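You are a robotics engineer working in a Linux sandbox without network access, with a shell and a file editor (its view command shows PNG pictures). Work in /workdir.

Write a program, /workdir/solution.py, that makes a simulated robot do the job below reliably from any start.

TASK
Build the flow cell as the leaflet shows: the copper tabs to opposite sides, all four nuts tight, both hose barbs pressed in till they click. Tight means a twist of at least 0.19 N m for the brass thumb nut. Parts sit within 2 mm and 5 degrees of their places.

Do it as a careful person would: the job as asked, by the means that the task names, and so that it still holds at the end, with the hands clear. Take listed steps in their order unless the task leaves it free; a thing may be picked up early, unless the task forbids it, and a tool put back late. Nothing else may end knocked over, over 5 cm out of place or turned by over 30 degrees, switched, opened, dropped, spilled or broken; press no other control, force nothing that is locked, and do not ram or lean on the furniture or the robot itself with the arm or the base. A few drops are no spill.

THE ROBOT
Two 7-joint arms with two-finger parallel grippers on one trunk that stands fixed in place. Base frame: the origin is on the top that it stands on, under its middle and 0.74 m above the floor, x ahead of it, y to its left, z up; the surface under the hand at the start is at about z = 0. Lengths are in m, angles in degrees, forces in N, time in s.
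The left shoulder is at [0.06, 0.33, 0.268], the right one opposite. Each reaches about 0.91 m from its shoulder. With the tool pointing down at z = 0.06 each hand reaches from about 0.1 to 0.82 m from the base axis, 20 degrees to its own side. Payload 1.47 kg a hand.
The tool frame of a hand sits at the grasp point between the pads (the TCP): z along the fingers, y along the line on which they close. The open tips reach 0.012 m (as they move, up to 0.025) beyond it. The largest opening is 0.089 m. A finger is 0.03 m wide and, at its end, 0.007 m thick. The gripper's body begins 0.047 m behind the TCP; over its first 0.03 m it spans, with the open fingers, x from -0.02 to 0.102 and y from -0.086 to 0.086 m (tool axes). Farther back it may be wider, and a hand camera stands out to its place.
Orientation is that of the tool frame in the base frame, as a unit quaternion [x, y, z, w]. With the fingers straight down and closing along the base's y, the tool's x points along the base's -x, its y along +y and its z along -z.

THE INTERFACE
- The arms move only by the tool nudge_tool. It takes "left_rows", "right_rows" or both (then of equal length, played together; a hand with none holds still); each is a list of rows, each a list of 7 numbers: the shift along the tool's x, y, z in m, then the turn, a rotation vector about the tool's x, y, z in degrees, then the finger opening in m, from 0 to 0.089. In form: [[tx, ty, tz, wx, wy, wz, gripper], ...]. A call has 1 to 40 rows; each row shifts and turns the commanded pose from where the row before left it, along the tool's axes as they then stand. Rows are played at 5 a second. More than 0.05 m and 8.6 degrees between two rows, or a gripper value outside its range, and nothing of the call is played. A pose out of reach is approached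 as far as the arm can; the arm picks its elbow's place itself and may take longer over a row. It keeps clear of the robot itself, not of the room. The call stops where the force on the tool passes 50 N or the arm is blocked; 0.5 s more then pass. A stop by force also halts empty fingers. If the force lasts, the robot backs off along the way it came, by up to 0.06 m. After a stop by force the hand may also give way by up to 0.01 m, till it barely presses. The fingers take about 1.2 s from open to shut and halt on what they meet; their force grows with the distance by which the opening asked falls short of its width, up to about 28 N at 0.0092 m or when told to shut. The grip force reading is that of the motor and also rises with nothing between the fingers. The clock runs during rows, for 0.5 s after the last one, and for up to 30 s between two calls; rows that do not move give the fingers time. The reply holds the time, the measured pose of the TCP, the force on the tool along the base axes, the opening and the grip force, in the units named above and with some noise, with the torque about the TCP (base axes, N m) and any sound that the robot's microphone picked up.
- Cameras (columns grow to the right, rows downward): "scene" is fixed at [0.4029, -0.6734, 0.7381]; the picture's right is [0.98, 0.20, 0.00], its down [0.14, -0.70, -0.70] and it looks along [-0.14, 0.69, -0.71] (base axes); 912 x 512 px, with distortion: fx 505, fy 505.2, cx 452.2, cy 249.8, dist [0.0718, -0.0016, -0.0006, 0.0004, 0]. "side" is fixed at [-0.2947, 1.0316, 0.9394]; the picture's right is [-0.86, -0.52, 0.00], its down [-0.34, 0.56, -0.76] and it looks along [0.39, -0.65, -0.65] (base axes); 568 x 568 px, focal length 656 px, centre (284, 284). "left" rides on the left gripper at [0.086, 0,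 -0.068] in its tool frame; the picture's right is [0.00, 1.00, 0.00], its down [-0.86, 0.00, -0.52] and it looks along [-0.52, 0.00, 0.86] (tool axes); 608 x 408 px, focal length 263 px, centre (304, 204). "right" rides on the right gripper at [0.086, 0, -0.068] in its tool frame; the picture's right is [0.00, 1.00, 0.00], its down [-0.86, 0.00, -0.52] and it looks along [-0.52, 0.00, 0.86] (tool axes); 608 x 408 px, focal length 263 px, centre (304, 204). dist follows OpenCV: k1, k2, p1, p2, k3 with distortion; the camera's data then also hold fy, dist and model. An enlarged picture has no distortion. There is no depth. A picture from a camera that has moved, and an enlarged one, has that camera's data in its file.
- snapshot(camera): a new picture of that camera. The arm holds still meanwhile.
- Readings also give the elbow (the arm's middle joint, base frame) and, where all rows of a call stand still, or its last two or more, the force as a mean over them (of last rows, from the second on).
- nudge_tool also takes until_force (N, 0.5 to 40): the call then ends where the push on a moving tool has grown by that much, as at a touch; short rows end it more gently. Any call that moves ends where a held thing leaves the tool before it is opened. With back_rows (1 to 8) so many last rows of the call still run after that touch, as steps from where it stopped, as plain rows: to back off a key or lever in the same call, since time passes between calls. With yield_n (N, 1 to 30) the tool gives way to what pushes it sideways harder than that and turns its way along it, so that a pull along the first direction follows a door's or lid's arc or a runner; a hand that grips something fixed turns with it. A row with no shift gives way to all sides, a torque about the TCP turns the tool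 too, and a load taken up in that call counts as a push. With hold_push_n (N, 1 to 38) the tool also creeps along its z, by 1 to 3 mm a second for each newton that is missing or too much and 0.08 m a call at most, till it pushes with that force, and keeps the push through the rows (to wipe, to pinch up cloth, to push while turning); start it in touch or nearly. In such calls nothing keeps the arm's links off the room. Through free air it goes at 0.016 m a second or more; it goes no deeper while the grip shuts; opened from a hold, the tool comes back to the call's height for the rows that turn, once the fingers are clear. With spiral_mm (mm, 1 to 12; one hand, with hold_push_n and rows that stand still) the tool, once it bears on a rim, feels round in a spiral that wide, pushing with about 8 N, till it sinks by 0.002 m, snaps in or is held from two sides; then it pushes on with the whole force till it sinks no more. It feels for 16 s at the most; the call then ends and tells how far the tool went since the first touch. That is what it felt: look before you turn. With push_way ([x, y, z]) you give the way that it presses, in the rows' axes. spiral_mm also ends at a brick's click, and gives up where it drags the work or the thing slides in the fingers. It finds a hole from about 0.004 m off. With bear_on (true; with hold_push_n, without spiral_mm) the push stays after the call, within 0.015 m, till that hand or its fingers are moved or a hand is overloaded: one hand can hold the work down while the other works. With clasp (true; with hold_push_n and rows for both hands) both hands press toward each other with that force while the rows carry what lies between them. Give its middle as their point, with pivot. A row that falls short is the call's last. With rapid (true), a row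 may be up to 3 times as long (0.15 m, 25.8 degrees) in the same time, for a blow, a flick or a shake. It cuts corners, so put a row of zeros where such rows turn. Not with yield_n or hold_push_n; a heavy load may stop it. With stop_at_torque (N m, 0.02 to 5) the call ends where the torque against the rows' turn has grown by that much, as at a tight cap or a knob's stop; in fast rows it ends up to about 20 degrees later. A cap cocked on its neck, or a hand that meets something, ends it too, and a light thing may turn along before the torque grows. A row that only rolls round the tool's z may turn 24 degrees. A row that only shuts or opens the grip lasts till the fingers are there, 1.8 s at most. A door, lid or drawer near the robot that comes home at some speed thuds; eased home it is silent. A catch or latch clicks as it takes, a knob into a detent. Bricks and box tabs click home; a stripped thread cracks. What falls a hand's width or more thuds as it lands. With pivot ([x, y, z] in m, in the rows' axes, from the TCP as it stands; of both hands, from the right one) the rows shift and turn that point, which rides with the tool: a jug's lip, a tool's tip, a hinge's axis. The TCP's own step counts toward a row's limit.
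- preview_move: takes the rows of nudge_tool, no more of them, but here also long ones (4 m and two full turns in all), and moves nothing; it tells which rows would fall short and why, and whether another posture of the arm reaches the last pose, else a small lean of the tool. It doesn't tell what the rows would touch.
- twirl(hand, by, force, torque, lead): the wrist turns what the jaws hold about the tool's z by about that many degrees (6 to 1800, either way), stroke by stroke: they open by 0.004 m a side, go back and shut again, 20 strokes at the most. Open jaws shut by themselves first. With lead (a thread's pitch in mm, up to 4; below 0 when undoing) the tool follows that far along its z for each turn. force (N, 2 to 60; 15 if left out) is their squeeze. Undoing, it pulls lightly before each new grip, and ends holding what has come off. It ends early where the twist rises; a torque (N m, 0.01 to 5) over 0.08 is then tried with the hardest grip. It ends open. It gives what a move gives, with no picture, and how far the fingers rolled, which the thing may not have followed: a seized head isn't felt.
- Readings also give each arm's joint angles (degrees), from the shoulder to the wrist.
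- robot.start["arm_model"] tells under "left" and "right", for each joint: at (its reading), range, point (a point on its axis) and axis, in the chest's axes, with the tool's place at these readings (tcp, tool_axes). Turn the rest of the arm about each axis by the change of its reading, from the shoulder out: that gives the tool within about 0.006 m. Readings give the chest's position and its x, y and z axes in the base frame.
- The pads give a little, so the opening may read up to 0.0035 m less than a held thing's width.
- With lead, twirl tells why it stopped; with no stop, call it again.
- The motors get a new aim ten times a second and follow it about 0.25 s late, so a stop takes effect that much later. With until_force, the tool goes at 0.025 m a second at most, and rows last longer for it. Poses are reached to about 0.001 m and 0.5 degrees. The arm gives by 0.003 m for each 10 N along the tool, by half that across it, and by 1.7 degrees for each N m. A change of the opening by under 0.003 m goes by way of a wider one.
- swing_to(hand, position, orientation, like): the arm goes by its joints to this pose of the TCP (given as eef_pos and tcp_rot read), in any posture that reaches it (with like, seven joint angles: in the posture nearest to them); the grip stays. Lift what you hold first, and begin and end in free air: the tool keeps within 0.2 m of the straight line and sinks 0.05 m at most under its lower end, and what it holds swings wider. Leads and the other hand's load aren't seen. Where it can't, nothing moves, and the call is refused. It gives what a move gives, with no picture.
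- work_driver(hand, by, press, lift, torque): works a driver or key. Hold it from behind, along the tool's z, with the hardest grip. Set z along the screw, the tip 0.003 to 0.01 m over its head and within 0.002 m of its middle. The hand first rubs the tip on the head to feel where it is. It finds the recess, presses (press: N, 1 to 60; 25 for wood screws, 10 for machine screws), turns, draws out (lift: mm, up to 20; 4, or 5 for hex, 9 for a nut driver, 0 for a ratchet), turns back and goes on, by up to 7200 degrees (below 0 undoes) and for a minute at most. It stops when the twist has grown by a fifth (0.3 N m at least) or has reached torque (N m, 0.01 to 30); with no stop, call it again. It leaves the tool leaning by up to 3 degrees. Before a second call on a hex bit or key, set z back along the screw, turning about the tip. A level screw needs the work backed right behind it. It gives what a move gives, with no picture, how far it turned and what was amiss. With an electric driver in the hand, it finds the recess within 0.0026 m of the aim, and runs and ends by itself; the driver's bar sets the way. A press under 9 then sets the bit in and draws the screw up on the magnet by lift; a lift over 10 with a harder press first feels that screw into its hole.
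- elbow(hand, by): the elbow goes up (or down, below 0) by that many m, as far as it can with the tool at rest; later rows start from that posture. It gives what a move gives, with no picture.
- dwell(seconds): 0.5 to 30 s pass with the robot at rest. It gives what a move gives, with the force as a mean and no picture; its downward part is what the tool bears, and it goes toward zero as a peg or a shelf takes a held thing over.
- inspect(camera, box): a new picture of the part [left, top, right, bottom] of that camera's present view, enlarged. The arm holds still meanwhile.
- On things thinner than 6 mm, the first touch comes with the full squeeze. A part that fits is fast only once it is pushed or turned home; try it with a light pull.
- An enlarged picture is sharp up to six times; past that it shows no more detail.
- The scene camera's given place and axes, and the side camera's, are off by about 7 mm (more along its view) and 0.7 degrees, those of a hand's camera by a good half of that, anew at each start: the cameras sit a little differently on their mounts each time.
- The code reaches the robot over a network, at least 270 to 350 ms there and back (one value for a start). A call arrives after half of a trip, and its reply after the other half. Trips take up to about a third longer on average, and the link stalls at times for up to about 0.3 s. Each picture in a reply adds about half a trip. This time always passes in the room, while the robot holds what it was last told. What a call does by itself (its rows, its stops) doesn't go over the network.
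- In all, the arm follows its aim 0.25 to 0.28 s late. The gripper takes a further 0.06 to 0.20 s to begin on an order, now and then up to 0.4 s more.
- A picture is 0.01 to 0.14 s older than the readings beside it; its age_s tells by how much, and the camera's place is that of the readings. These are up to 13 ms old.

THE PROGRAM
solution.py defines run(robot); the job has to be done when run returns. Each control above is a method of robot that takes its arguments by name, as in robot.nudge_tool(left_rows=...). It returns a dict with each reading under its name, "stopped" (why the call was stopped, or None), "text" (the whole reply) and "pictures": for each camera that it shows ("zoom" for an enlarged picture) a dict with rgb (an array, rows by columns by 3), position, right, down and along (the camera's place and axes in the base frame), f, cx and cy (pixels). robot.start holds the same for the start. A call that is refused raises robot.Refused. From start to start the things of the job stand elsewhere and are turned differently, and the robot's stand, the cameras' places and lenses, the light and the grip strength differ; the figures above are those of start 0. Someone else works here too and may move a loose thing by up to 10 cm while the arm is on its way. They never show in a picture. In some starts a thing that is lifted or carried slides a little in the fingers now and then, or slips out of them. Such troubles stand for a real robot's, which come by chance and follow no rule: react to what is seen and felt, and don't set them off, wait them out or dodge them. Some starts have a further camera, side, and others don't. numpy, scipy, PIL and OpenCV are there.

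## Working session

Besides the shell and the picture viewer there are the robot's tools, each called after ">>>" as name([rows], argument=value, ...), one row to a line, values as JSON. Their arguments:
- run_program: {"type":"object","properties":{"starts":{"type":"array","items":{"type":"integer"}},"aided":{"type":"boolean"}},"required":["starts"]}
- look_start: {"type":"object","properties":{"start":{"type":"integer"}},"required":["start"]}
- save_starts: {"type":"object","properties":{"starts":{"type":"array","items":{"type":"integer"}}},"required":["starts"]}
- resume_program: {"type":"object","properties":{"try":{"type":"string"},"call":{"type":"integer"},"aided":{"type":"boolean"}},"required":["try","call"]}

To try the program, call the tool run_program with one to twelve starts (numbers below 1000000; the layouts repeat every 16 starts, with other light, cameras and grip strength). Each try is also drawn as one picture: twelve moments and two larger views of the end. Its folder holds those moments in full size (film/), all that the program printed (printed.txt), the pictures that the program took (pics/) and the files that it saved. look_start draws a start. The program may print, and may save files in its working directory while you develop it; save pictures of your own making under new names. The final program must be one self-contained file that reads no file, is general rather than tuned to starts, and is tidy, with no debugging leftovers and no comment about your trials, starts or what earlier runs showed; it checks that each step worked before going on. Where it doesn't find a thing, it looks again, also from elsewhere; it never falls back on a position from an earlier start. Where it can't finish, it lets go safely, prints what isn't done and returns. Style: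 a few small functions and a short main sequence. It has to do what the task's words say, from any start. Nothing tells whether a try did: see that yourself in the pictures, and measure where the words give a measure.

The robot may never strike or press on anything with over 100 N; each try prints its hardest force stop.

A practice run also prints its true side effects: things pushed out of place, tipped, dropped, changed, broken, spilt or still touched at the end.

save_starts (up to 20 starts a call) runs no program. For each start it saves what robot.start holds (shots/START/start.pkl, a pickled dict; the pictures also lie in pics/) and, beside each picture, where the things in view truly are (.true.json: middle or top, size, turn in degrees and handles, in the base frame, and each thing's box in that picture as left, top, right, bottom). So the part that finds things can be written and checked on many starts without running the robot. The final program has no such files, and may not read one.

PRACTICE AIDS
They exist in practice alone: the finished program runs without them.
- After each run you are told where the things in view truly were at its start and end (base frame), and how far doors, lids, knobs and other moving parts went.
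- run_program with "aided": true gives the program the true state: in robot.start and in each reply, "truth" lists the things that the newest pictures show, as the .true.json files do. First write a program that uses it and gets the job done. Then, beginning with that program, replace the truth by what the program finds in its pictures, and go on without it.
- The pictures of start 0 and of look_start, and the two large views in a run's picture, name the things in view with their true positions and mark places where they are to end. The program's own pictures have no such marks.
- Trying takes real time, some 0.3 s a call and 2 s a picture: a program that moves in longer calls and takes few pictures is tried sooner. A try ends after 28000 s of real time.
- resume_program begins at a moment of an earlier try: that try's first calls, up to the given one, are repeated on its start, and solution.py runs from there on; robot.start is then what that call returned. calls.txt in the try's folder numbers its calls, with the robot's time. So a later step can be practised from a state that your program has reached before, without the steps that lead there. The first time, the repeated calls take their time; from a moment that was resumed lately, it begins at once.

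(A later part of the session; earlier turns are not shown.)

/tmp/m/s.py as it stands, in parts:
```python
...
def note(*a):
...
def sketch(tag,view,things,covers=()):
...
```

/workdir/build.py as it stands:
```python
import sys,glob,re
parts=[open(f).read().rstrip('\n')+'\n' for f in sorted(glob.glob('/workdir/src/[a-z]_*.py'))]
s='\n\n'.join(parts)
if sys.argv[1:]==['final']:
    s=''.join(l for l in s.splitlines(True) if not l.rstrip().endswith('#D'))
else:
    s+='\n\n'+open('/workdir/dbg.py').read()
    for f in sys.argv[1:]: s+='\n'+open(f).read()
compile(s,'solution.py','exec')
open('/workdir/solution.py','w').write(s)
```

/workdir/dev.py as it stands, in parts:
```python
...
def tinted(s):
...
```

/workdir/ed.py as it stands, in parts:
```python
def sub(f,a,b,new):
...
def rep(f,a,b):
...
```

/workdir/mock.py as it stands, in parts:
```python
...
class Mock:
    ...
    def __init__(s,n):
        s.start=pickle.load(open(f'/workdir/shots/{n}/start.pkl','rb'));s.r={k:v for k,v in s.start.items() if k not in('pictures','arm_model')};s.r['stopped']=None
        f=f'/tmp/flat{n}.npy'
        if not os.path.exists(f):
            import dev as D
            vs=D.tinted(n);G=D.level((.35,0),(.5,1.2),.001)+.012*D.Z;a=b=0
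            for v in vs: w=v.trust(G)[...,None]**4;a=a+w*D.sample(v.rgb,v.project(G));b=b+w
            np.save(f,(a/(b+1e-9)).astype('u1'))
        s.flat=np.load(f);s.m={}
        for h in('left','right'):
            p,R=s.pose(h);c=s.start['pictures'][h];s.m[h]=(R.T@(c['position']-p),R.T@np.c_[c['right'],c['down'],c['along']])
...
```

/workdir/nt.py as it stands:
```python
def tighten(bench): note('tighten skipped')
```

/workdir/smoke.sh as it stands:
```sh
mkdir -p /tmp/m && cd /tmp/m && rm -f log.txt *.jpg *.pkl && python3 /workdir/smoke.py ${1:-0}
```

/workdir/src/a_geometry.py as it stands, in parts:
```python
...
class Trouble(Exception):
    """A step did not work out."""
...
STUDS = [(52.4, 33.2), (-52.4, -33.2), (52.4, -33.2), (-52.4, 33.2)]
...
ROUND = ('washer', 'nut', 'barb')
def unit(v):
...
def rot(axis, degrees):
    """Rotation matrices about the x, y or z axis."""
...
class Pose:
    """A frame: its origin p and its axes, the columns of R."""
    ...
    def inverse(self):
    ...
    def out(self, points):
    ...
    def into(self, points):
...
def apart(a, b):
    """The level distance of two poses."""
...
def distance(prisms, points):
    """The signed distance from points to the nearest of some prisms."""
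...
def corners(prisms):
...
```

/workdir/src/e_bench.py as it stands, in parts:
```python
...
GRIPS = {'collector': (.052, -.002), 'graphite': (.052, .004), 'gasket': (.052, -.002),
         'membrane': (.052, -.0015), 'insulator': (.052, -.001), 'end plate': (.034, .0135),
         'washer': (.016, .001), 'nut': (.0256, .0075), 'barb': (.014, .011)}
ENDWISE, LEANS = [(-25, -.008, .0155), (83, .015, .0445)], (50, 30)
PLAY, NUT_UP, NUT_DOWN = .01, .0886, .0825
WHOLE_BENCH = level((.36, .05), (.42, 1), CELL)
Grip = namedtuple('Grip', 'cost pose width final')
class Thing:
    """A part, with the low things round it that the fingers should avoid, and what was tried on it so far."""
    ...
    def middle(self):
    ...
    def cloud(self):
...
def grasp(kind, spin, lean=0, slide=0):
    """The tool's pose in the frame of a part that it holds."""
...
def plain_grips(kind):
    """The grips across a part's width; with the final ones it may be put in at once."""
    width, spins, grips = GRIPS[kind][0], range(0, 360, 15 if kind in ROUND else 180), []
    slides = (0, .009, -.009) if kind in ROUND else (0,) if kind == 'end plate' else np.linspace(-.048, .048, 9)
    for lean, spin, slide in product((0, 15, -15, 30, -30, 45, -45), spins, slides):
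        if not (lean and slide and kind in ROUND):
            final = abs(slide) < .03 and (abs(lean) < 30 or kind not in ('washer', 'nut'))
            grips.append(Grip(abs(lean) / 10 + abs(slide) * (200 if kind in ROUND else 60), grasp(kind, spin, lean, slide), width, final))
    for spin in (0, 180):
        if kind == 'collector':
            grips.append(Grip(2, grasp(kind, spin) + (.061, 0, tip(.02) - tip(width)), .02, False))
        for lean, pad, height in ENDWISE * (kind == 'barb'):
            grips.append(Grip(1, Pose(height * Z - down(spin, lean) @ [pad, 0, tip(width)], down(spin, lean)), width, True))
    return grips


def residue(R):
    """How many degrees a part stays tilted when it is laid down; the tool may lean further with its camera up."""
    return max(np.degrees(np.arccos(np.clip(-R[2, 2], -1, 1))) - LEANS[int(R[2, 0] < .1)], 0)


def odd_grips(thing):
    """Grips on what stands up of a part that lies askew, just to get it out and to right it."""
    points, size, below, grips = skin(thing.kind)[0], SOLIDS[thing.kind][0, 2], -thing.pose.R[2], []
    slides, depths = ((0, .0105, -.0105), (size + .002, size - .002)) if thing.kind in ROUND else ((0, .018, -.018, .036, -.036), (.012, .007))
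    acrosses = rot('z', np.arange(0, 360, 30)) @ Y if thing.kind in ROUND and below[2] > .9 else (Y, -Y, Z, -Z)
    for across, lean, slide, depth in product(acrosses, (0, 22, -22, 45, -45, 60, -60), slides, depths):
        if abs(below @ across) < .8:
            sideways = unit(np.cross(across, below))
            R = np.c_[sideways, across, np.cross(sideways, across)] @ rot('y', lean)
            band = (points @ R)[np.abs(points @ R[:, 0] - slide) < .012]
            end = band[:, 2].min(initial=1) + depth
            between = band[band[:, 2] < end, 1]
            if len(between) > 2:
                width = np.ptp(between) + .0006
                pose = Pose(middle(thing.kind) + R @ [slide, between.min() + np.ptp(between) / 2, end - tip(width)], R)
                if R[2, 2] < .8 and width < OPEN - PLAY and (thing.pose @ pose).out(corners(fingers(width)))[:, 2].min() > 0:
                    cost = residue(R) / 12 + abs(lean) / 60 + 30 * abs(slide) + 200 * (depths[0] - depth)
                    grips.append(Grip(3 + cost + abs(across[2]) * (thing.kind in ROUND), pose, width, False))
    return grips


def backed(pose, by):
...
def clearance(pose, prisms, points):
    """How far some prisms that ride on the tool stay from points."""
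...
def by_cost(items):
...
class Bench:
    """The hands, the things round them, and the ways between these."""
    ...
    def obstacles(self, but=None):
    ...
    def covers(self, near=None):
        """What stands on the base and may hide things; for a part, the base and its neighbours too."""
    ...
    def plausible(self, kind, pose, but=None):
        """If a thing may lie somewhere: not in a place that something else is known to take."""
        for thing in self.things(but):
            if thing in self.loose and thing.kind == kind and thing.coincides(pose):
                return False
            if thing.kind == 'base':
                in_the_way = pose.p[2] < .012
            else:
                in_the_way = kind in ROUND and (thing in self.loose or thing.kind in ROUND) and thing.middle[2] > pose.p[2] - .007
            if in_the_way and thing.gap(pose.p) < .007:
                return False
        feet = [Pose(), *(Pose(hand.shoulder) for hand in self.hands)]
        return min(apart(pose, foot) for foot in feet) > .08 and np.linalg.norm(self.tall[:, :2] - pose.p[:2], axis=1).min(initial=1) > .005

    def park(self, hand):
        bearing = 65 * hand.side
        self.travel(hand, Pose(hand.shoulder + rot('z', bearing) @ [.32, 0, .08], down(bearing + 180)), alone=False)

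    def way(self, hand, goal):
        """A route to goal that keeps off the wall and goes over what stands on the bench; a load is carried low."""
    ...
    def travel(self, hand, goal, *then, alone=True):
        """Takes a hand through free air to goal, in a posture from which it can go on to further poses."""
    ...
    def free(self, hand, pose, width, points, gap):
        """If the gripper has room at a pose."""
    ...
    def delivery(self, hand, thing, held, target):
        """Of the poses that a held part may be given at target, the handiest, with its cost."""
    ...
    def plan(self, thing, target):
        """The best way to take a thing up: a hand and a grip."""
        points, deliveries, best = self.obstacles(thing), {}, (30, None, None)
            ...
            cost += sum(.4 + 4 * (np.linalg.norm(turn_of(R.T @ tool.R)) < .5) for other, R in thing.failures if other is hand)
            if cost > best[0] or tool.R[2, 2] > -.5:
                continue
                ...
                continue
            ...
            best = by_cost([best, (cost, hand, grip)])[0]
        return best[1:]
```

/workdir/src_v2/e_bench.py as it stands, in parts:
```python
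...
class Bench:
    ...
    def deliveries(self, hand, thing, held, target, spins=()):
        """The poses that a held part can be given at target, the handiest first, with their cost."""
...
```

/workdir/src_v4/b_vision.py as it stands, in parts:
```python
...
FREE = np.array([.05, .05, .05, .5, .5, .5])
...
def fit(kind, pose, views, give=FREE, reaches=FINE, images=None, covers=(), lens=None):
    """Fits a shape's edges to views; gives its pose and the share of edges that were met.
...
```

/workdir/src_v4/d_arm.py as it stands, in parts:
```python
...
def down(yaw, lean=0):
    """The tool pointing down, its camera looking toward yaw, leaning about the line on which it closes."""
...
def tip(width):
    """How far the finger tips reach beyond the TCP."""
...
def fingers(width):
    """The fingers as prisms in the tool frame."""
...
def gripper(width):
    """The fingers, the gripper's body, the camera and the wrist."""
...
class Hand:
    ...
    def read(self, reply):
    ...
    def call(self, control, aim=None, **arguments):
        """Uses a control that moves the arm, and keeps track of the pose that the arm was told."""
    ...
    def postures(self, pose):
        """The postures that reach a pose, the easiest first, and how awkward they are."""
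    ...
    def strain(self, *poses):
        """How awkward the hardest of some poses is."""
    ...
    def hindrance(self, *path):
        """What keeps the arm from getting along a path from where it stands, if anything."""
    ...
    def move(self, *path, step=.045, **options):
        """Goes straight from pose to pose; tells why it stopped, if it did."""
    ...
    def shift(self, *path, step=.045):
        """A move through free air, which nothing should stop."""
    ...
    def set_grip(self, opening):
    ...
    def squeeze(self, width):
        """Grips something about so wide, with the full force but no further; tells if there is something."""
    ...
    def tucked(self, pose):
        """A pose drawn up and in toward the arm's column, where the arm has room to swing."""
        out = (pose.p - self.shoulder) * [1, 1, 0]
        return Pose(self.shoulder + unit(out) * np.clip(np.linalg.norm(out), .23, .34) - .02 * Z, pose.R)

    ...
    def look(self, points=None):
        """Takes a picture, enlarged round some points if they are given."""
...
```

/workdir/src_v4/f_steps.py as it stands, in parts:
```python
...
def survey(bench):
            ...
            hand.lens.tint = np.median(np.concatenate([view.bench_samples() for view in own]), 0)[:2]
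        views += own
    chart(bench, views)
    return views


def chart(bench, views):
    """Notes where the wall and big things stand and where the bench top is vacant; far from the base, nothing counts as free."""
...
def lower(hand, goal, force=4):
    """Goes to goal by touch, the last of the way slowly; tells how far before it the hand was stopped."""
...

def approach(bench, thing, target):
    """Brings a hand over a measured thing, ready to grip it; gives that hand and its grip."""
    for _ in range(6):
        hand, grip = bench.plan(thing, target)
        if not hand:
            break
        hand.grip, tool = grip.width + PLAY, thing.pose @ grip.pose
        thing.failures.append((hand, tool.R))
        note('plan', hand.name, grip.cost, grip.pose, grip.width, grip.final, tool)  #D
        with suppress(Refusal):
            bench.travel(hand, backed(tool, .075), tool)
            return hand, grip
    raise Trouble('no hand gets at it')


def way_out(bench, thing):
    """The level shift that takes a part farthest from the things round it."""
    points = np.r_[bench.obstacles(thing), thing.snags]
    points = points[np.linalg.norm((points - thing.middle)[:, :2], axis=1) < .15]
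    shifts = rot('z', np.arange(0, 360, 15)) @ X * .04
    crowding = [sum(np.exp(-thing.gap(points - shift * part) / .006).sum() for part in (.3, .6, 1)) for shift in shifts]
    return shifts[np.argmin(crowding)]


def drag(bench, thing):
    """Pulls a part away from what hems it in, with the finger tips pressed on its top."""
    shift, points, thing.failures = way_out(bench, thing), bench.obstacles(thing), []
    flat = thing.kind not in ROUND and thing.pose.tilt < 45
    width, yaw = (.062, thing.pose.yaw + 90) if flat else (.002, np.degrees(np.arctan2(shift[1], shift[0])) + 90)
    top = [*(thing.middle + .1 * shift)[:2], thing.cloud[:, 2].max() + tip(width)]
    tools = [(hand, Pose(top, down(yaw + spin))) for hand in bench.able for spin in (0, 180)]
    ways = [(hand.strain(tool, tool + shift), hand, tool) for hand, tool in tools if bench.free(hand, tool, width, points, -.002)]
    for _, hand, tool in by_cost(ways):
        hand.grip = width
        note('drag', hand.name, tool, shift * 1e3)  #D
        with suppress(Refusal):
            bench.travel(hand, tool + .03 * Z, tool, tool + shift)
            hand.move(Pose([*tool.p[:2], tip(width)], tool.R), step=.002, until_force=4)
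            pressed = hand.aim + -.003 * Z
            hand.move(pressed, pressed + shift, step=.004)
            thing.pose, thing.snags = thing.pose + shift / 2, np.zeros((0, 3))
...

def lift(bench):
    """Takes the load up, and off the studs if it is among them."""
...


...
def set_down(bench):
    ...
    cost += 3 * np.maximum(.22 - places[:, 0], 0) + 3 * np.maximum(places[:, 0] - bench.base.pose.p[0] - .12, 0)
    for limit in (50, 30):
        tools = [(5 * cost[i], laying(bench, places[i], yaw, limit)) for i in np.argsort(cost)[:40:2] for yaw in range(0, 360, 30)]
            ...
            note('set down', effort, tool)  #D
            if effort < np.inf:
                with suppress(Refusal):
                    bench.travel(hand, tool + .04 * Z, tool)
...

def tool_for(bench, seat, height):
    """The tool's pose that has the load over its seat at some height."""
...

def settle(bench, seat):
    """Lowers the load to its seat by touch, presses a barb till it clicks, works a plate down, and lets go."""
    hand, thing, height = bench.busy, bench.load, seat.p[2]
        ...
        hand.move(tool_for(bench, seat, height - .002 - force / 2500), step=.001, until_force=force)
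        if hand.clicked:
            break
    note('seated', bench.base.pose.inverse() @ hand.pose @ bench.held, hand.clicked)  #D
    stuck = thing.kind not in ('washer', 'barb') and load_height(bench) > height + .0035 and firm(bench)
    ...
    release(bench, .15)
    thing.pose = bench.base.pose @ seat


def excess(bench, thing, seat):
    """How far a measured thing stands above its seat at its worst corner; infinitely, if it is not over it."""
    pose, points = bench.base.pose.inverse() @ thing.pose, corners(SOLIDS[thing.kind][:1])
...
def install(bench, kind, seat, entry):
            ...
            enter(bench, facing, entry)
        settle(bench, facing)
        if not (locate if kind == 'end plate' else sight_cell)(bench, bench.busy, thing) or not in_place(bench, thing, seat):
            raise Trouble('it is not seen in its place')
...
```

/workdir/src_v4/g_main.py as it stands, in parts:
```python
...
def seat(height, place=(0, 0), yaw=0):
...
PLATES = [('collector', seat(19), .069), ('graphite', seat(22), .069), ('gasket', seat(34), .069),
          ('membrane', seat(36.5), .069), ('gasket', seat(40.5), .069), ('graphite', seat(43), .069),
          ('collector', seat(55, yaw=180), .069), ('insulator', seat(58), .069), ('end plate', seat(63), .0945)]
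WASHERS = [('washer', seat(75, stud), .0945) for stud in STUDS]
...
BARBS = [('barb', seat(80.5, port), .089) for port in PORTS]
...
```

```bash
cd /workdir && python3 - <<'E'
from ed import *
f='src/e_bench.py'
sub(f,"    for spin in (0, 180):\n        if kind == 'collector'","def residue(",'''    if kind == 'collector':
        grips += [Grip(2, grasp(kind, spin) + (.061, 0, tip(.02) - tip(width)), .02, False) for spin in spins]
    return grips + [Grip(1, pose, width, True) for pose in LYING_BARB if kind == 'barb']


''')
rep(f,"ENDWISE, LEANS = [(-25, -.008, .0155), (83, .015, .0445)], (50, 30)\n","LYING_BARB = Pose((-.0178, 0, .0347), down(0, -25)), Pose((-.0203, 0, .0317), down(180, 83))\nLEANS = 50, 30\n")
rep(f,'''    """The grips across a part's width; with the final ones it may be put in at once."""''','''    """The grips across a part's width or its tab; with the final ones it may be put in at once."""''')
rep(f,'''            if thing.kind == 'base':
                in_the_way = pose.p[2] < .012
            else:
                in_the_way = kind in ROUND and (thing in self.loose or thing.kind in ROUND) and thing.middle[2] > pose.p[2] - .007
''','''            if thing.kind == 'base':
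                in_the_way = pose.p[2] < .012
            else:
                alike = thing in self.loose or thing.kind in ROUND and (thing.kind == 'nut') == (kind == 'nut')
                in_the_way = kind in ROUND and alike and thing.middle[2] > pose.p[2] - .007
''')
rep(f,"[.32, 0, .08], down(bearing + 180))","[.43, 0, .08], down(bearing + 180))")
sub(f,"            if cost > best[0] or tool.R[2, 2] > -.5:","        return best[1:]",'''            if cost > best[0] or tool.R[2, 2] > -.4 or tool.out(corners(fingers(width)))[:, 2].min() < -.0035:
                continue
            cost += min(np.clip(1 - distance(fingers(width), tool.into(thing.snags)) / .003, 0, 1).sum() / 4, 12)
            cost += hand.strain(tool, backed(tool, .07)) if cost < best[0] else 0
            if cost > best[0] or not self.free(hand, tool, width, points, -.002):
                continue
            key = hand, (round(grip.pose.R[2, 0], 2), grip.cost) if thing.kind in ROUND else id(grip)
            if target and grip.final and key not in deliveries:
                deliveries[key] = self.delivery(hand, thing, grip.pose.inverse(), target)[0]
            gap = clearance(tool, gripper(width), points)
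            cost += 150 * max(.008 - gap, 0) + 4 * (gap < 0) + (min(deliveries.get(key, 0), 7) if grip.final else 4)
            best = by_cost([best, (cost, hand, grip)])[0]
''')
rep('src/d_arm.py',"- .02 * Z, pose.R)","- .02 * Z, down(pose.yaw + 180))")
rep('src/d_arm.py','"""A pose drawn up and in toward','"""A pose set upright and drawn up and in toward')

f='src/f_steps.py'
rep(f,"        views += own\n","        views += own\n    if not views:\n        raise Trouble('the hands get nowhere to look round')\n")
sub(f,"def approach(","def lift(",'''def approach(bench, thing, target):
    """Brings a hand over a measured thing, ready to grip it; gives that hand and its grip, if there is a way."""
    for _ in range(6):
        hand, grip = bench.plan(thing, target)
        if not hand:
            break
        hand.grip, tool = grip.width + PLAY, thing.pose @ grip.pose
        thing.failures.append((hand, tool.R))
        note('plan', hand.name, grip.cost, grip.pose, grip.width, grip.final, tool)  #D
        with suppress(Refusal):
            bench.travel(hand, backed(tool, .075), tool)
            return hand, grip
    return None, None


def way_out(bench, thing):
    """The level shift that takes a part farthest from the things round it, and that has not failed at this place."""
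    points = np.r_[bench.obstacles(thing), thing.snags]
    points = points[np.linalg.norm((points - thing.middle)[:, :2], axis=1) < .15]
    shifts = rot('z', np.arange(0, 360, 15)) @ X * .04
    crowding = np.array([sum(np.exp(-thing.gap(points - shift * part) / .006).sum() for part in (.3, .6, 1)) for shift in shifts])
    repeats = sum(unit(shifts) @ unit(shift) > .6 for pose, shift in thing.drags if apart(pose, thing.pose) < .006)
    return shifts[np.argmin(crowding + 1e4 * repeats)]


def drag(bench, thing):
    """Pulls a part away from what hems it in, with the finger tips pressed on its top."""
    shift, points, thing.failures = way_out(bench, thing), bench.obstacles(thing), []
    flat = thing.kind not in ROUND and thing.pose.tilt < 45
    width, yaw = (.062, thing.pose.yaw + 90) if flat else (.002, np.degrees(np.arctan2(shift[1], shift[0])) + 90)
    top = [*(thing.middle + .1 * shift)[:2], thing.cloud[:, 2].max() + tip(width)]
    tools = [(hand, Pose(top, down(yaw + spin))) for hand in bench.able for spin in range(0, 360, 180 if flat else 45)]
    ways = [(hand.strain(tool, tool + shift), hand, tool) for hand, tool in tools if bench.free(hand, tool, width, points, -.002)]
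    thing.drags.append((thing.pose, shift))
    for _, hand, tool in by_cost(ways)[:4]:
        hand.grip = width
        note('drag', hand.name, tool, shift * 1e3)  #D
        with suppress(Refusal):
            bench.travel(hand, tool + .03 * Z, tool, tool + shift)
            hand.move(Pose([*tool.p[:2], tip(width)], tool.R), step=.002, until_force=4)
            pressed = hand.aim + -.004 * Z
            hand.move(pressed, pressed + shift, step=.004)
            thing.pose, thing.snags = thing.pose + shift / 2, np.zeros((0, 3))
            return hand.shift(hand.aim + .04 * Z, step=.01)


def take(bench, thing, target=None):
    """Grips a measured thing; if it lies on the stack, with the finger tips clear of the plate under it."""
    on_base = bench.base.gap(thing.middle) < .004
    hand, grip = approach(bench, thing, target) if on_base or len(thing.failures) < 3 else (None, None)
    if not hand:
        if thing.kind in ROUND or not on_base:
            drag(bench, thing)
        raise Trouble('no hand gets at it where it lies')
    tool, view = thing.pose @ grip.pose, hand.look(thing.cloud)
    pose, share = fit(thing.kind, thing.pose, [view], FREE / 30, covers=bench.covers(thing))
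    note('hover', pose, share)  #D
    sketch('hover' + thing.kind, view, [(thing.kind, pose)], bench.covers(thing))  #D
    if grip.final and (share < .4 or apart(pose, thing.pose) > .003):
        thing.failures.pop()
        raise Trouble('it has moved')
    if thing.pose.tilt < 20:
        hand.shift(backed(tool, .024))
    stacked = grip.final and bench.built and on_base and thing.pose.p[2] < bench.built[-1].cloud[:, 2].max() + .003
    early = lower(hand, backed(tool, max(.0003 - GRIPS[thing.kind][1], 0) if stacked else 0))
    note('early', early * 1e3)  #D
    if early > .0025:
        tips = product(np.linspace(-.014, .014, 12), np.array([1, -1]) * (grip.width / 2 + .008), [tip(grip.width) - .003])
        thing.snags = np.r_[thing.snags, hand.pose.out(list(tips))]
    if early > .0035:
        raise Trouble('the fingers meet something beside it')
    if early > .001:
        hand.move(backed(hand.aim, .0005))
    if not hand.squeeze(grip.width) or abs(hand.width - grip.width) > (.004 if grip.final else .009):
        hand.set_grip(max(grip.width, hand.width) + PLAY)
        raise Trouble('the fingers missed it')
    thing.holders.append(hand)
    bench.load, bench.grip, thing.dropped, thing.failures = thing, grip._replace(width=hand.width), False, []
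    bench.held = grip.pose.inverse() + hand.pose.into(tool.p) * [1, 0, 1]


''')
rep(f,"    for limit in (50, 30):","    for limit in LEANS:")
rep(f,"            if effort < np.inf:\n                with suppress","            if effort < np.inf and bench.load:\n                with suppress")
rep(f,'''def settle(bench, seat):
    """Lowers the load to its seat by touch, presses a barb till it clicks, works a plate down, and lets go."""''','''def settle(bench, seat):
    """Lowers the load to its seat by touch, presses a barb in, works a plate down, and lets go; tells if it clicked."""''')
rep(f,'''        if hand.clicked:
            break
''','''        clicked = hand.clicked
        if clicked:
            break
''')
rep(f,'''    thing.pose = bench.base.pose @ seat


def excess''','''    thing.pose = bench.base.pose @ seat
    return clicked


def excess''')
rep(f,'''        settle(bench, facing)
''','''        if not settle(bench, facing) and kind == 'barb' and not entered:
            raise Trouble('it has not clicked')
''')
E
sed -n '/def plan/,$p' src/e_bench.py; grep -h "seated" runs/02[456]_*/log.txt | awk '$4 ~ /^\(-?1[789]/' | awk '{print $NF}' | sort | uniq -c
```

```text
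    def plan(self, thing, target):
        """The best way to take a thing up: a hand and a grip."""
        points, deliveries, best = self.obstacles(thing), {}, (30, None, None)
        for grip, hand in product(by_cost(plain_grips(thing.kind) + odd_grips(thing)), self.able):
            tool, width = thing.pose @ grip.pose, grip.width + PLAY
            cost = grip.cost + (tool.tilt / 40) ** 2 + .4 * (hand is not self.busy) + .4 * thing.holders.count(hand)
            cost += sum(.4 + 4 * (np.linalg.norm(turn_of(R.T @ tool.R)) < .5) for other, R in thing.failures if other is hand)
            if cost > best[0] or tool.R[2, 2] > -.4 or tool.out(corners(fingers(width)))[:, 2].min() < -.0035:
                continue
            cost += min(np.clip(1 - distance(fingers(width), tool.into(thing.snags)) / .003, 0, 1).sum() / 4, 12)
            cost += hand.strain(tool, backed(tool, .07)) if cost < best[0] else 0
            if cost > best[0] or not self.free(hand, tool, width, points, -.002):
                continue
            key = hand, (round(grip.pose.R[2, 0], 2), grip.cost) if thing.kind in ROUND else id(grip)
            if target and grip.final and key not in deliveries:
                deliveries[key] = self.delivery(hand, thing, grip.pose.inverse(), target)[0]
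            gap = clearance(tool, gripper(width), points)
            cost += 150 * max(.008 - gap, 0) + 4 * (gap < 0) + (min(deliveries.get(key, 0), 7) if grip.final else 4)
            best = by_cost([best, (cost, hand, grip)])[0]
        return best[1:]
      1 False
     17 True
```

```bash
cd /workdir && grep -h -B3 "seated (-\?1[789].*False" runs/02[456]_*/log.txt | cut -c1-200; cat > t19.py <<'E'
from dev import *
from mock import Mock
import sys,time
exec(open('src/g_main.py').read())
BASE={0:(.31,.08),1:(.31,.28),2:(.31,.28),3:(.31,-.12),4:(.26,.08),5:(.31,.18),10:(.31,.18),6:(.26,-.02),7:(.31,-.02),11:(.31,-.02),8:(.31,.48),15:(.31,.48),9:(.26,.33),12:(.31,-.02),13:(.31,-.02),14:(.31,.38)}
rng=np.random.default_rng(1)
for s in map(int,sys.argv[1:]):
    b=Bench(Mock(s));b.able=b.hands;b.busy=b.hands[0];b.base=Thing('base',Pose([*BASE[s%16],0],rot('z',90)))
    chart(b,tinted(s))
    b.built=[Thing(k,b.base.pose@p) for k,p,_ in PLATES+WASHERS+BARBS[:1]]+[Thing('nut',b.base.pose@seat(82.5,st)) for st in STUDS]
    tgt=b.base.pose@BARBS[1][1]
    th=Thing('barb',Pose());
    print(s,'delivery',[[round(b.delivery(h,th,p.inverse(),tgt)[0],1) for h in b.hands] for p in LYING_BARB])
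    out=[];t=time.time()
    for i in range(14):
        p=b.vacant[np.linalg.norm(b.vacant-b.base.pose.p,axis=1)<.3];p=p[rng.integers(len(p))]
        az=rng.uniform(0,360)
        hand,g=b.plan(Thing('barb',Pose(p+.007*Z,rot('z',az)@rot('y',90))),tgt)
        h2,g2=b.plan(Thing('nut',Pose(p+.013*Z,rot('z',az)@rot('y',180))),tgt)
        h3,g3=b.plan(Thing('nut',Pose(p+.0128*Z,rot('z',az)@rot('y',90))),tgt)
        f=lambda h,g:'-' if not h else '%s%s%.0f'%(h.name[0],'F' if g.final else 'o',g.pose.tilt if g.final else residue(g.pose.R))
        out.append('/'.join([f(hand,g),f(h2,g2),f(h3,g3)]))
    print('  ',' '.join(out),'%.0fs'%(time.time()-t),flush=True)
    for h in b.hands:
        a,c=h.postures(Pose(h.shoulder + rot('z', 65*h.side) @ [.43, 0, .08], down(65*h.side + 180)))
    if s==0: print(a[0],c[0])
E
(OMP_NUM_THREADS=1 timeout 550 python3 t19.py 0 1 3 4 > /tmp/a0 2>&1 &  OMP_NUM_THREADS=1 timeout 550 python3 t19.py 6 8 9 14 > /tmp/a1 2>&1; wait); cat /tmp/a0 /tmp/a1
```

```text
1087 2798s     r nudge 8 {'until_force': 14} (310.0 -35.5 114.6 y106.5 t0.6) F [ 0.2 -2.   1.1] w13.8/28 J [-48 31 99 141 -40 53 -26] {'stopped': 'stopped in row 7 (right hand): FORCE', 'stopped in ro
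1088 2800s     r nudge 10 {'until_force': 22} (309.8 -35.4 114.2 y106.3 t0.8) F [ 0.3 -2.8  2.7] w13.8/28 J [-48 31 99 141 -40 53 -26] {'stopped': 'stopped in row 9 (right hand): FORCE', 'stopped in r
1089 2803s     r nudge 13 {'until_force': 30} (310.1 -35.5 114.1 y106.8 t0.6) F [ 0.2 -2.8  3.1] w13.8/27 J [-48 31 99 141 -40 53 -27] {'stopped': 'stopped in row 12 (right hand): FORCE', 'stopped in 
1089 2803s seated (-18.0 -0.9 78.0 y-39.7 t0.3) False
0 delivery [[np.float64(0.7), np.float64(0.9)], [np.float64(1.1), np.float64(1.3)]]
   lo18/lo90/lo18 lo62/lo105/lo62 lF83/lo105/lo18 lF83/lo105/lo18 lF25/lo105/lo40 rF83/lo105/lo18 lo60/lo90/lo60 lo62/lo90/lo40 lF83/lo105/lo40 lo62/lo90/lo62 lo82/lo90/lo60 lo82/lo90/lo60 lF83/lo105/lo18 lo60/lo90/lo60 13s
[-65.    -9.37   0.   107.33   0.    82.05   0.  ] 0.007084492893834444
1 delivery [[np.float64(0.6), np.float64(0.8)], [np.float64(0.9), np.float64(1.2)]]
   lF25/lo90/lo0 lF83/lo105/lo0 lo40/lo105/lo40 lo40/lo105/lo40 lF83/lo105/lo40 lF83/lo105/lo0 rF83/lo105/ro18 lo62/lo90/lo62 lo18/lo90/lo18 lo40/lo105/lo40 ro60/lo105/ro60 lF25/lo90/lo15 lo60/lo90/lo18 lF25/lo90/lo0 12s
3 delivery [[np.float64(0.9), np.float64(0.8)], [np.float64(1.5), np.float64(1.1)]]
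   ro60/ro90/ro60 ro60/ro90/ro60 rF25/ro90/ro18 ro60/lo90/ro40 ro82/ro90/ro62 ro62/ro90/ro62 ro60/ro90/ro60 ro60/lo90/ro40 rF83/ro90/ro0 ro62/ro90/ro62 ro60/ro90/lo60 ro62/lo90/ro62 ro18/ro90/ro18 ro62/ro90/lo60 10s
4 delivery [[np.float64(0.7), np.float64(0.9)], [np.float64(1.1), np.float64(1.3)]]
   lo60/lo105/lo60 lo82/lo90/lo62 lF83/lo90/ro18 lo18/lo90/lo18 lF83/lo105/lo18 lo60/lo105/lo60 lF25/lo90/lo15 lF25/lo90/lo0 lo60/lo90/lo18 lo0/lo90/lo18 lF83/lo105/lo18 lo18/lo90/lo18 lo60/lo105/lo60 lo82/lo90/lo82 12s
6 delivery [[np.float64(0.7), np.float64(0.9)], [np.float64(1.2), np.float64(1.3)]]
   rF83/ro105/ro18 lo60/lo105/lo60 ro60/lo90/ro60 lo60/ro90/lo40 ro60/ro105/lo60 lo40/lo90/lo40 ro60/ro105/ro60 rF83/ro90/ro18 rF83/lo105/ro18 lo60/lo90/lo40 ro40/lo90/ro18 lF25/lo90/lo15 lo62/lo90/lo62 ro82/ro90/ro60 11s
8 delivery [[np.float64(0.7), inf], [np.float64(1.0), np.float64(1.2)]]
   lF83/lo90/lo0 lo15/lo90/lo15 lo40/lo105/lo40 lF83/lo105/lo18 lF83/lo105/lo40 lo15/lo90/lo60 lF83/lo105/lo18 lF83/lo105/lo18 lF83/lo105/lo40 lo40/lo105/lo40 lF83/lo105/lo40 lF83/lo90/lo0 lo62/lo90/lo62 lo62/lo90/lo62 11s
9 delivery [[np.float64(0.7), np.float64(1.0)], [np.float64(0.8), np.float64(1.3)]]
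   lo60/lo90/lo60 lo62/lo90/lo62 lF25/lo90/lo15 lo60/lo90/lo60 lo60/lo90/lo38 lo60/lo90/lo60 lo62/lo90/lo62 rF83/lo90/ro18 lF83/lo90/lo0 ro40/lo90/ro18 rF83/lo90/ro18 lo60/lo90/lo60 lF83/lo105/lo18 lo60/lo90/lo60 11s
14 delivery [[np.float64(0.7), np.float64(1.0)], [np.float64(0.9), np.float64(1.5)]]
   lo62/lo90/lo62 rF83/lo105/ro18 lo82/lo90/lo82 lo60/lo90/lo60 ro60/lo105/ro60 lF83/lo105/ro18 lF83/lo90/lo0 rF83/lo105/ro18 lF83/lo105/lo18 lo60/lo90/lo60 lF83/lo105/lo18 rF83/lo105/ro18 lo62/lo90/lo62 lF83/lo90/lo15 13s
```

```bash
cd /workdir && cat > t20.py <<'E'
exec(open('t19.py').read().split("rng=")[0])
s=3
b=Bench(Mock(s));b.able=b.hands;b.busy=b.hands[0];b.base=Thing('base',Pose([*BASE[s%16],0],rot('z',90)))
chart(b,tinted(s))
b.built=[Thing(k,b.base.pose@p) for k,p,_ in PLATES+WASHERS+BARBS[:1]]+[Thing('nut',b.base.pose@seat(82.5,st)) for st in STUDS]
tgt=b.base.pose@BARBS[1][1];pts=b.obstacles()
for p in([.3,.08,0],[.42,-.25,0]):
  for az in range(0,360,45):
    th=Thing('barb',Pose(np.add(p,.007*Z),rot('z',az)@rot('y',90)))
    row=[]
    for g in LYING_BARB:
        t=th.pose@g
        row+=['|',[(round(h.strain(t,backed(t,.07)),1),b.free(h,t,.024,pts,-.002)) for h in b.hands]]
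    h,g=b.plan(th,tgt)
    print(p,az,*row,g.cost,g.final,(th.pose@g.pose).tilt)
E
python3 t20.py | sed 's/np.float64//g; s/np.True_/T/g; s/np.False_/F/g'
```

```text
[0.3, 0.08, 0] 0 | [((0.8), F), (inf, F)] | [((0.2), T), ((0.2), T)] 1 True 7.000000000000024
[0.3, 0.08, 0] 45 | [((0.8), T), (inf, T)] | [((0.2), T), ((0.2), T)] 1 True 7.000000000000024
[0.3, 0.08, 0] 90 | [((1.6), T), (inf, T)] | [((2.0), T), ((0.2), T)] 1 True 7.000000000000024
[0.3, 0.08, 0] 135 | [(inf, T), ((1.0), T)] | [((2.0), T), ((0.2), T)] 1 True 7.000000000000024
[0.3, 0.08, 0] 180 | [((1.6), T), ((1.2), T)] | [((1.8), T), ((0.2), T)] 1 True 7.000000000000024
[0.3, 0.08, 0] 225 | [((0.8), T), (inf, T)] | [((0.3), T), ((0.6), T)] 1 True 7.000000000000024
[0.3, 0.08, 0] 270 | [((0.8), F), ((1.2), F)] | [((0.2), F), ((0.2), F)] 6.333333333333334 False 0.0
[0.3, 0.08, 0] 315 | [((4.0), T), ((1.0), T)] | [((0.2), T), ((0.2), T)] 1 True 7.000000000000024
[0.42, -0.25, 0] 0 | [(inf, F), (inf, F)] | [(inf, T), ((0.1), T)] 1 True 7.000000000000024
[0.42, -0.25, 0] 45 | [((1.6), F), ((1.7), F)] | [((0.6), T), ((0.2), T)] 1 True 7.000000000000024
[0.42, -0.25, 0] 90 | [((1.2), F), ((0.8), F)] | [((0.4), T), ((0.2), T)] 1 True 7.000000000000024
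[0.42, -0.25, 0] 135 | [((0.8), F), ((1.1), F)] | [((0.8), F), ((0.8), F)] 6.848333333333333 False 21.999999999999996
[0.42, -0.25, 0] 180 | [((1.2), F), (inf, F)] | [((0.5), T), ((2.0), T)] 1 True 7.000000000000024
[0.42, -0.25, 0] 225 | [(inf, T), ((2.4), T)] | [((1.6), T), ((1.4), T)] 1 True 7.000000000000024
[0.42, -0.25, 0] 270 | [(inf, T), ((0.9), T)] | [(inf, T), ((0.2), T)] 1 True 7.000000000000024
[0.42, -0.25, 0] 315 | [(inf, F), ((0.8), F)] | [(inf, T), ((0.3), T)] 1 True 7.000000000000024
```

```bash
cd /workdir && cat > x2.py <<'E'
_rng=np.random.default_rng(int(_time.time()*1000)%2**31)
_P={'collector':.3,'graphite':.15,'gasket':.1,'membrane':.15,'insulator':.1,'end plate':.05,'washer':.1,'nut':.7,'barb':1}
_enter=enter
def enter(bench,seat,entry):
    thing,hand=bench.load,bench.busy
    n=getattr(thing,'tested',0);thing.tested=n+1
    if _rng.random()<(_P[thing.kind] if n==0 and bench.surveys<4 else 0):
        lift(bench)
        route=bench.way(hand,tool_for(bench,seat,.112));route=route[:_rng.integers(1,len(route)+1)]
        if not hand.hindrance(*route[::4],route[-1]):
            rows=hand.rows(route+[route[-1]],.045)[:40];hand.grip=bench.grip.width+.02
            for row,_ in rows[-4:]: row[6]=hand.grip
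            hand.call('nudge_tool',rows[-1][1],**{hand.name+'_rows':[r for r,_ in rows]})
            raise Trouble('TEST drop')
    return _enter(bench,seat,entry)
E
python3 build.py nt.py && sh smoke.sh 0 2>&1 | tail -5; python3 build.py nt.py x2.py
```

```text
putting in the nut: it has to be gripped anew
putting in the nut: it has to be gripped anew
putting in the nut: it has to be gripped anew
putting in the nut: it has to be gripped anew
Stopped: putting in the nut did not work. Not put in: nut, nut, nut, nut, barb, barb. The nuts are not tight.
```

```bash
cd /workdir && cat smoke.py; grep -E "measured|plan" /tmp/m/log.txt | grep -A1 "nut" | head -12 | cut -c1-200
```

```text
import sys,re;sys.path.insert(0,'/workdir')
from mock import Mock
s=open('/workdir/solution.py').read()
s=re.sub(r'(share|seen) (>|<|<=) \.\d+',r'\1 \2 -1',s)
for a,b in [('share < (.3','share < -(.3'),('apart(pose, thing.pose) > .003','0'),
 ('def in_place(bench, thing, seat):','def in_place(bench, thing, seat):\n    excess(bench,thing,seat);return apart(bench.base.pose@seat,thing.pose)<.03'),
 ('lens=hand.lens','lens=None'),("(locate if kind == 'end plate' else sight_cell)",'sight_cell'),
 ('for attempt in range(tries)','for attempt in range(min(tries,1))'),('    start, share = pose, 0\n','    start, share = pose, 0\n    return pose, .9-.18*(kind=="barb")\n')]:
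    s=s.replace(a,b)
open('s.py','w').write(s)
exec(compile(s,'s.py','exec'));run(Mock(int(sys.argv[1])))
559 0s measured [[(202.5 530.0 17.0 y90.0 t0.0) 0.900 nut]]
559 0s plan left 13.615 (4.4 7.8 -17.3 y-120.0 t45.0) 0.025 False (210.3 534.4 34.3 y-150.0 t45.0)
589 0s measured [[(200.0 530.0 17.0 y90.0 t0.0) 0.900 nut]]
589 0s plan left 13.615 (-0.0 9.1 -17.4 y-90.0 t45.0) 0.026 False (209.1 530.0 34.4 y-180.0 t45.0)
619 0s measured [[(200.0 530.0 17.0 y90.0 t0.0) 0.900 nut]]
619 0s plan left 13.615 (-0.0 9.1 -17.4 y-90.0 t45.0) 0.026 False (209.1 530.0 34.4 y-180.0 t45.0)
649 0s measured [[(200.0 530.0 17.0 y90.0 t0.0) 0.900 nut]]
649 0s plan left 13.615 (-0.0 9.1 -17.4 y-90.0 t45.0) 0.026 False (209.1 530.0 34.4 y-180.0 t45.0)
679 0s measured [[(200.0 530.0 17.0 y90.0 t0.0) 0.900 nut]]
679 0s plan left 13.615 (-0.0 9.1 -17.4 y-90.0 t45.0) 0.026 False (209.1 530.0 34.4 y-180.0 t45.0)
709 0s measured [[(200.0 530.0 17.0 y90.0 t0.0) 0.900 nut]]
709 0s plan left 13.615 (-0.0 9.1 -17.4 y-90.0 t45.0) 0.026 False (209.1 530.0 34.4 y-180.0 t45.0)
```

```bash
cd /workdir && python3 - <<'E'
from ed import *
rep('src/e_bench.py',"cost = residue(R) / 12 + abs(lean) / 60","cost = (residue(R) / 32) ** 2 + abs(lean) / 60")
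rep('src/e_bench.py',"Grip(3 + cost","Grip(3.5 + cost")
rep('smoke.py','.9-.18*(kind=="barb")','.9-.18*(kind=="barb")-.3*(pose.R[2,2]<0)')
E
python3 build.py nt.py && sh smoke.sh 0 2>&1 | tail -3; python3 build.py nt.py x2.py
```

```text
putting in the barb: it has not clicked
putting in the barb: it has not clicked
Stopped: putting in the barb did not work. Not put in: barb, barb.
```

```bash
cd /workdir && sed -i "s/s.r\['stopped'\]=None$/s.r['stopped']=None;s.r['heard']='snap'/" mock.py && python3 build.py nt.py && sh smoke.sh 0 2>&1 | tail -3; python3 build.py nt.py x2.py
```

```text
putting in the washer: it is not where it seemed to be
The flow cell is built.
```

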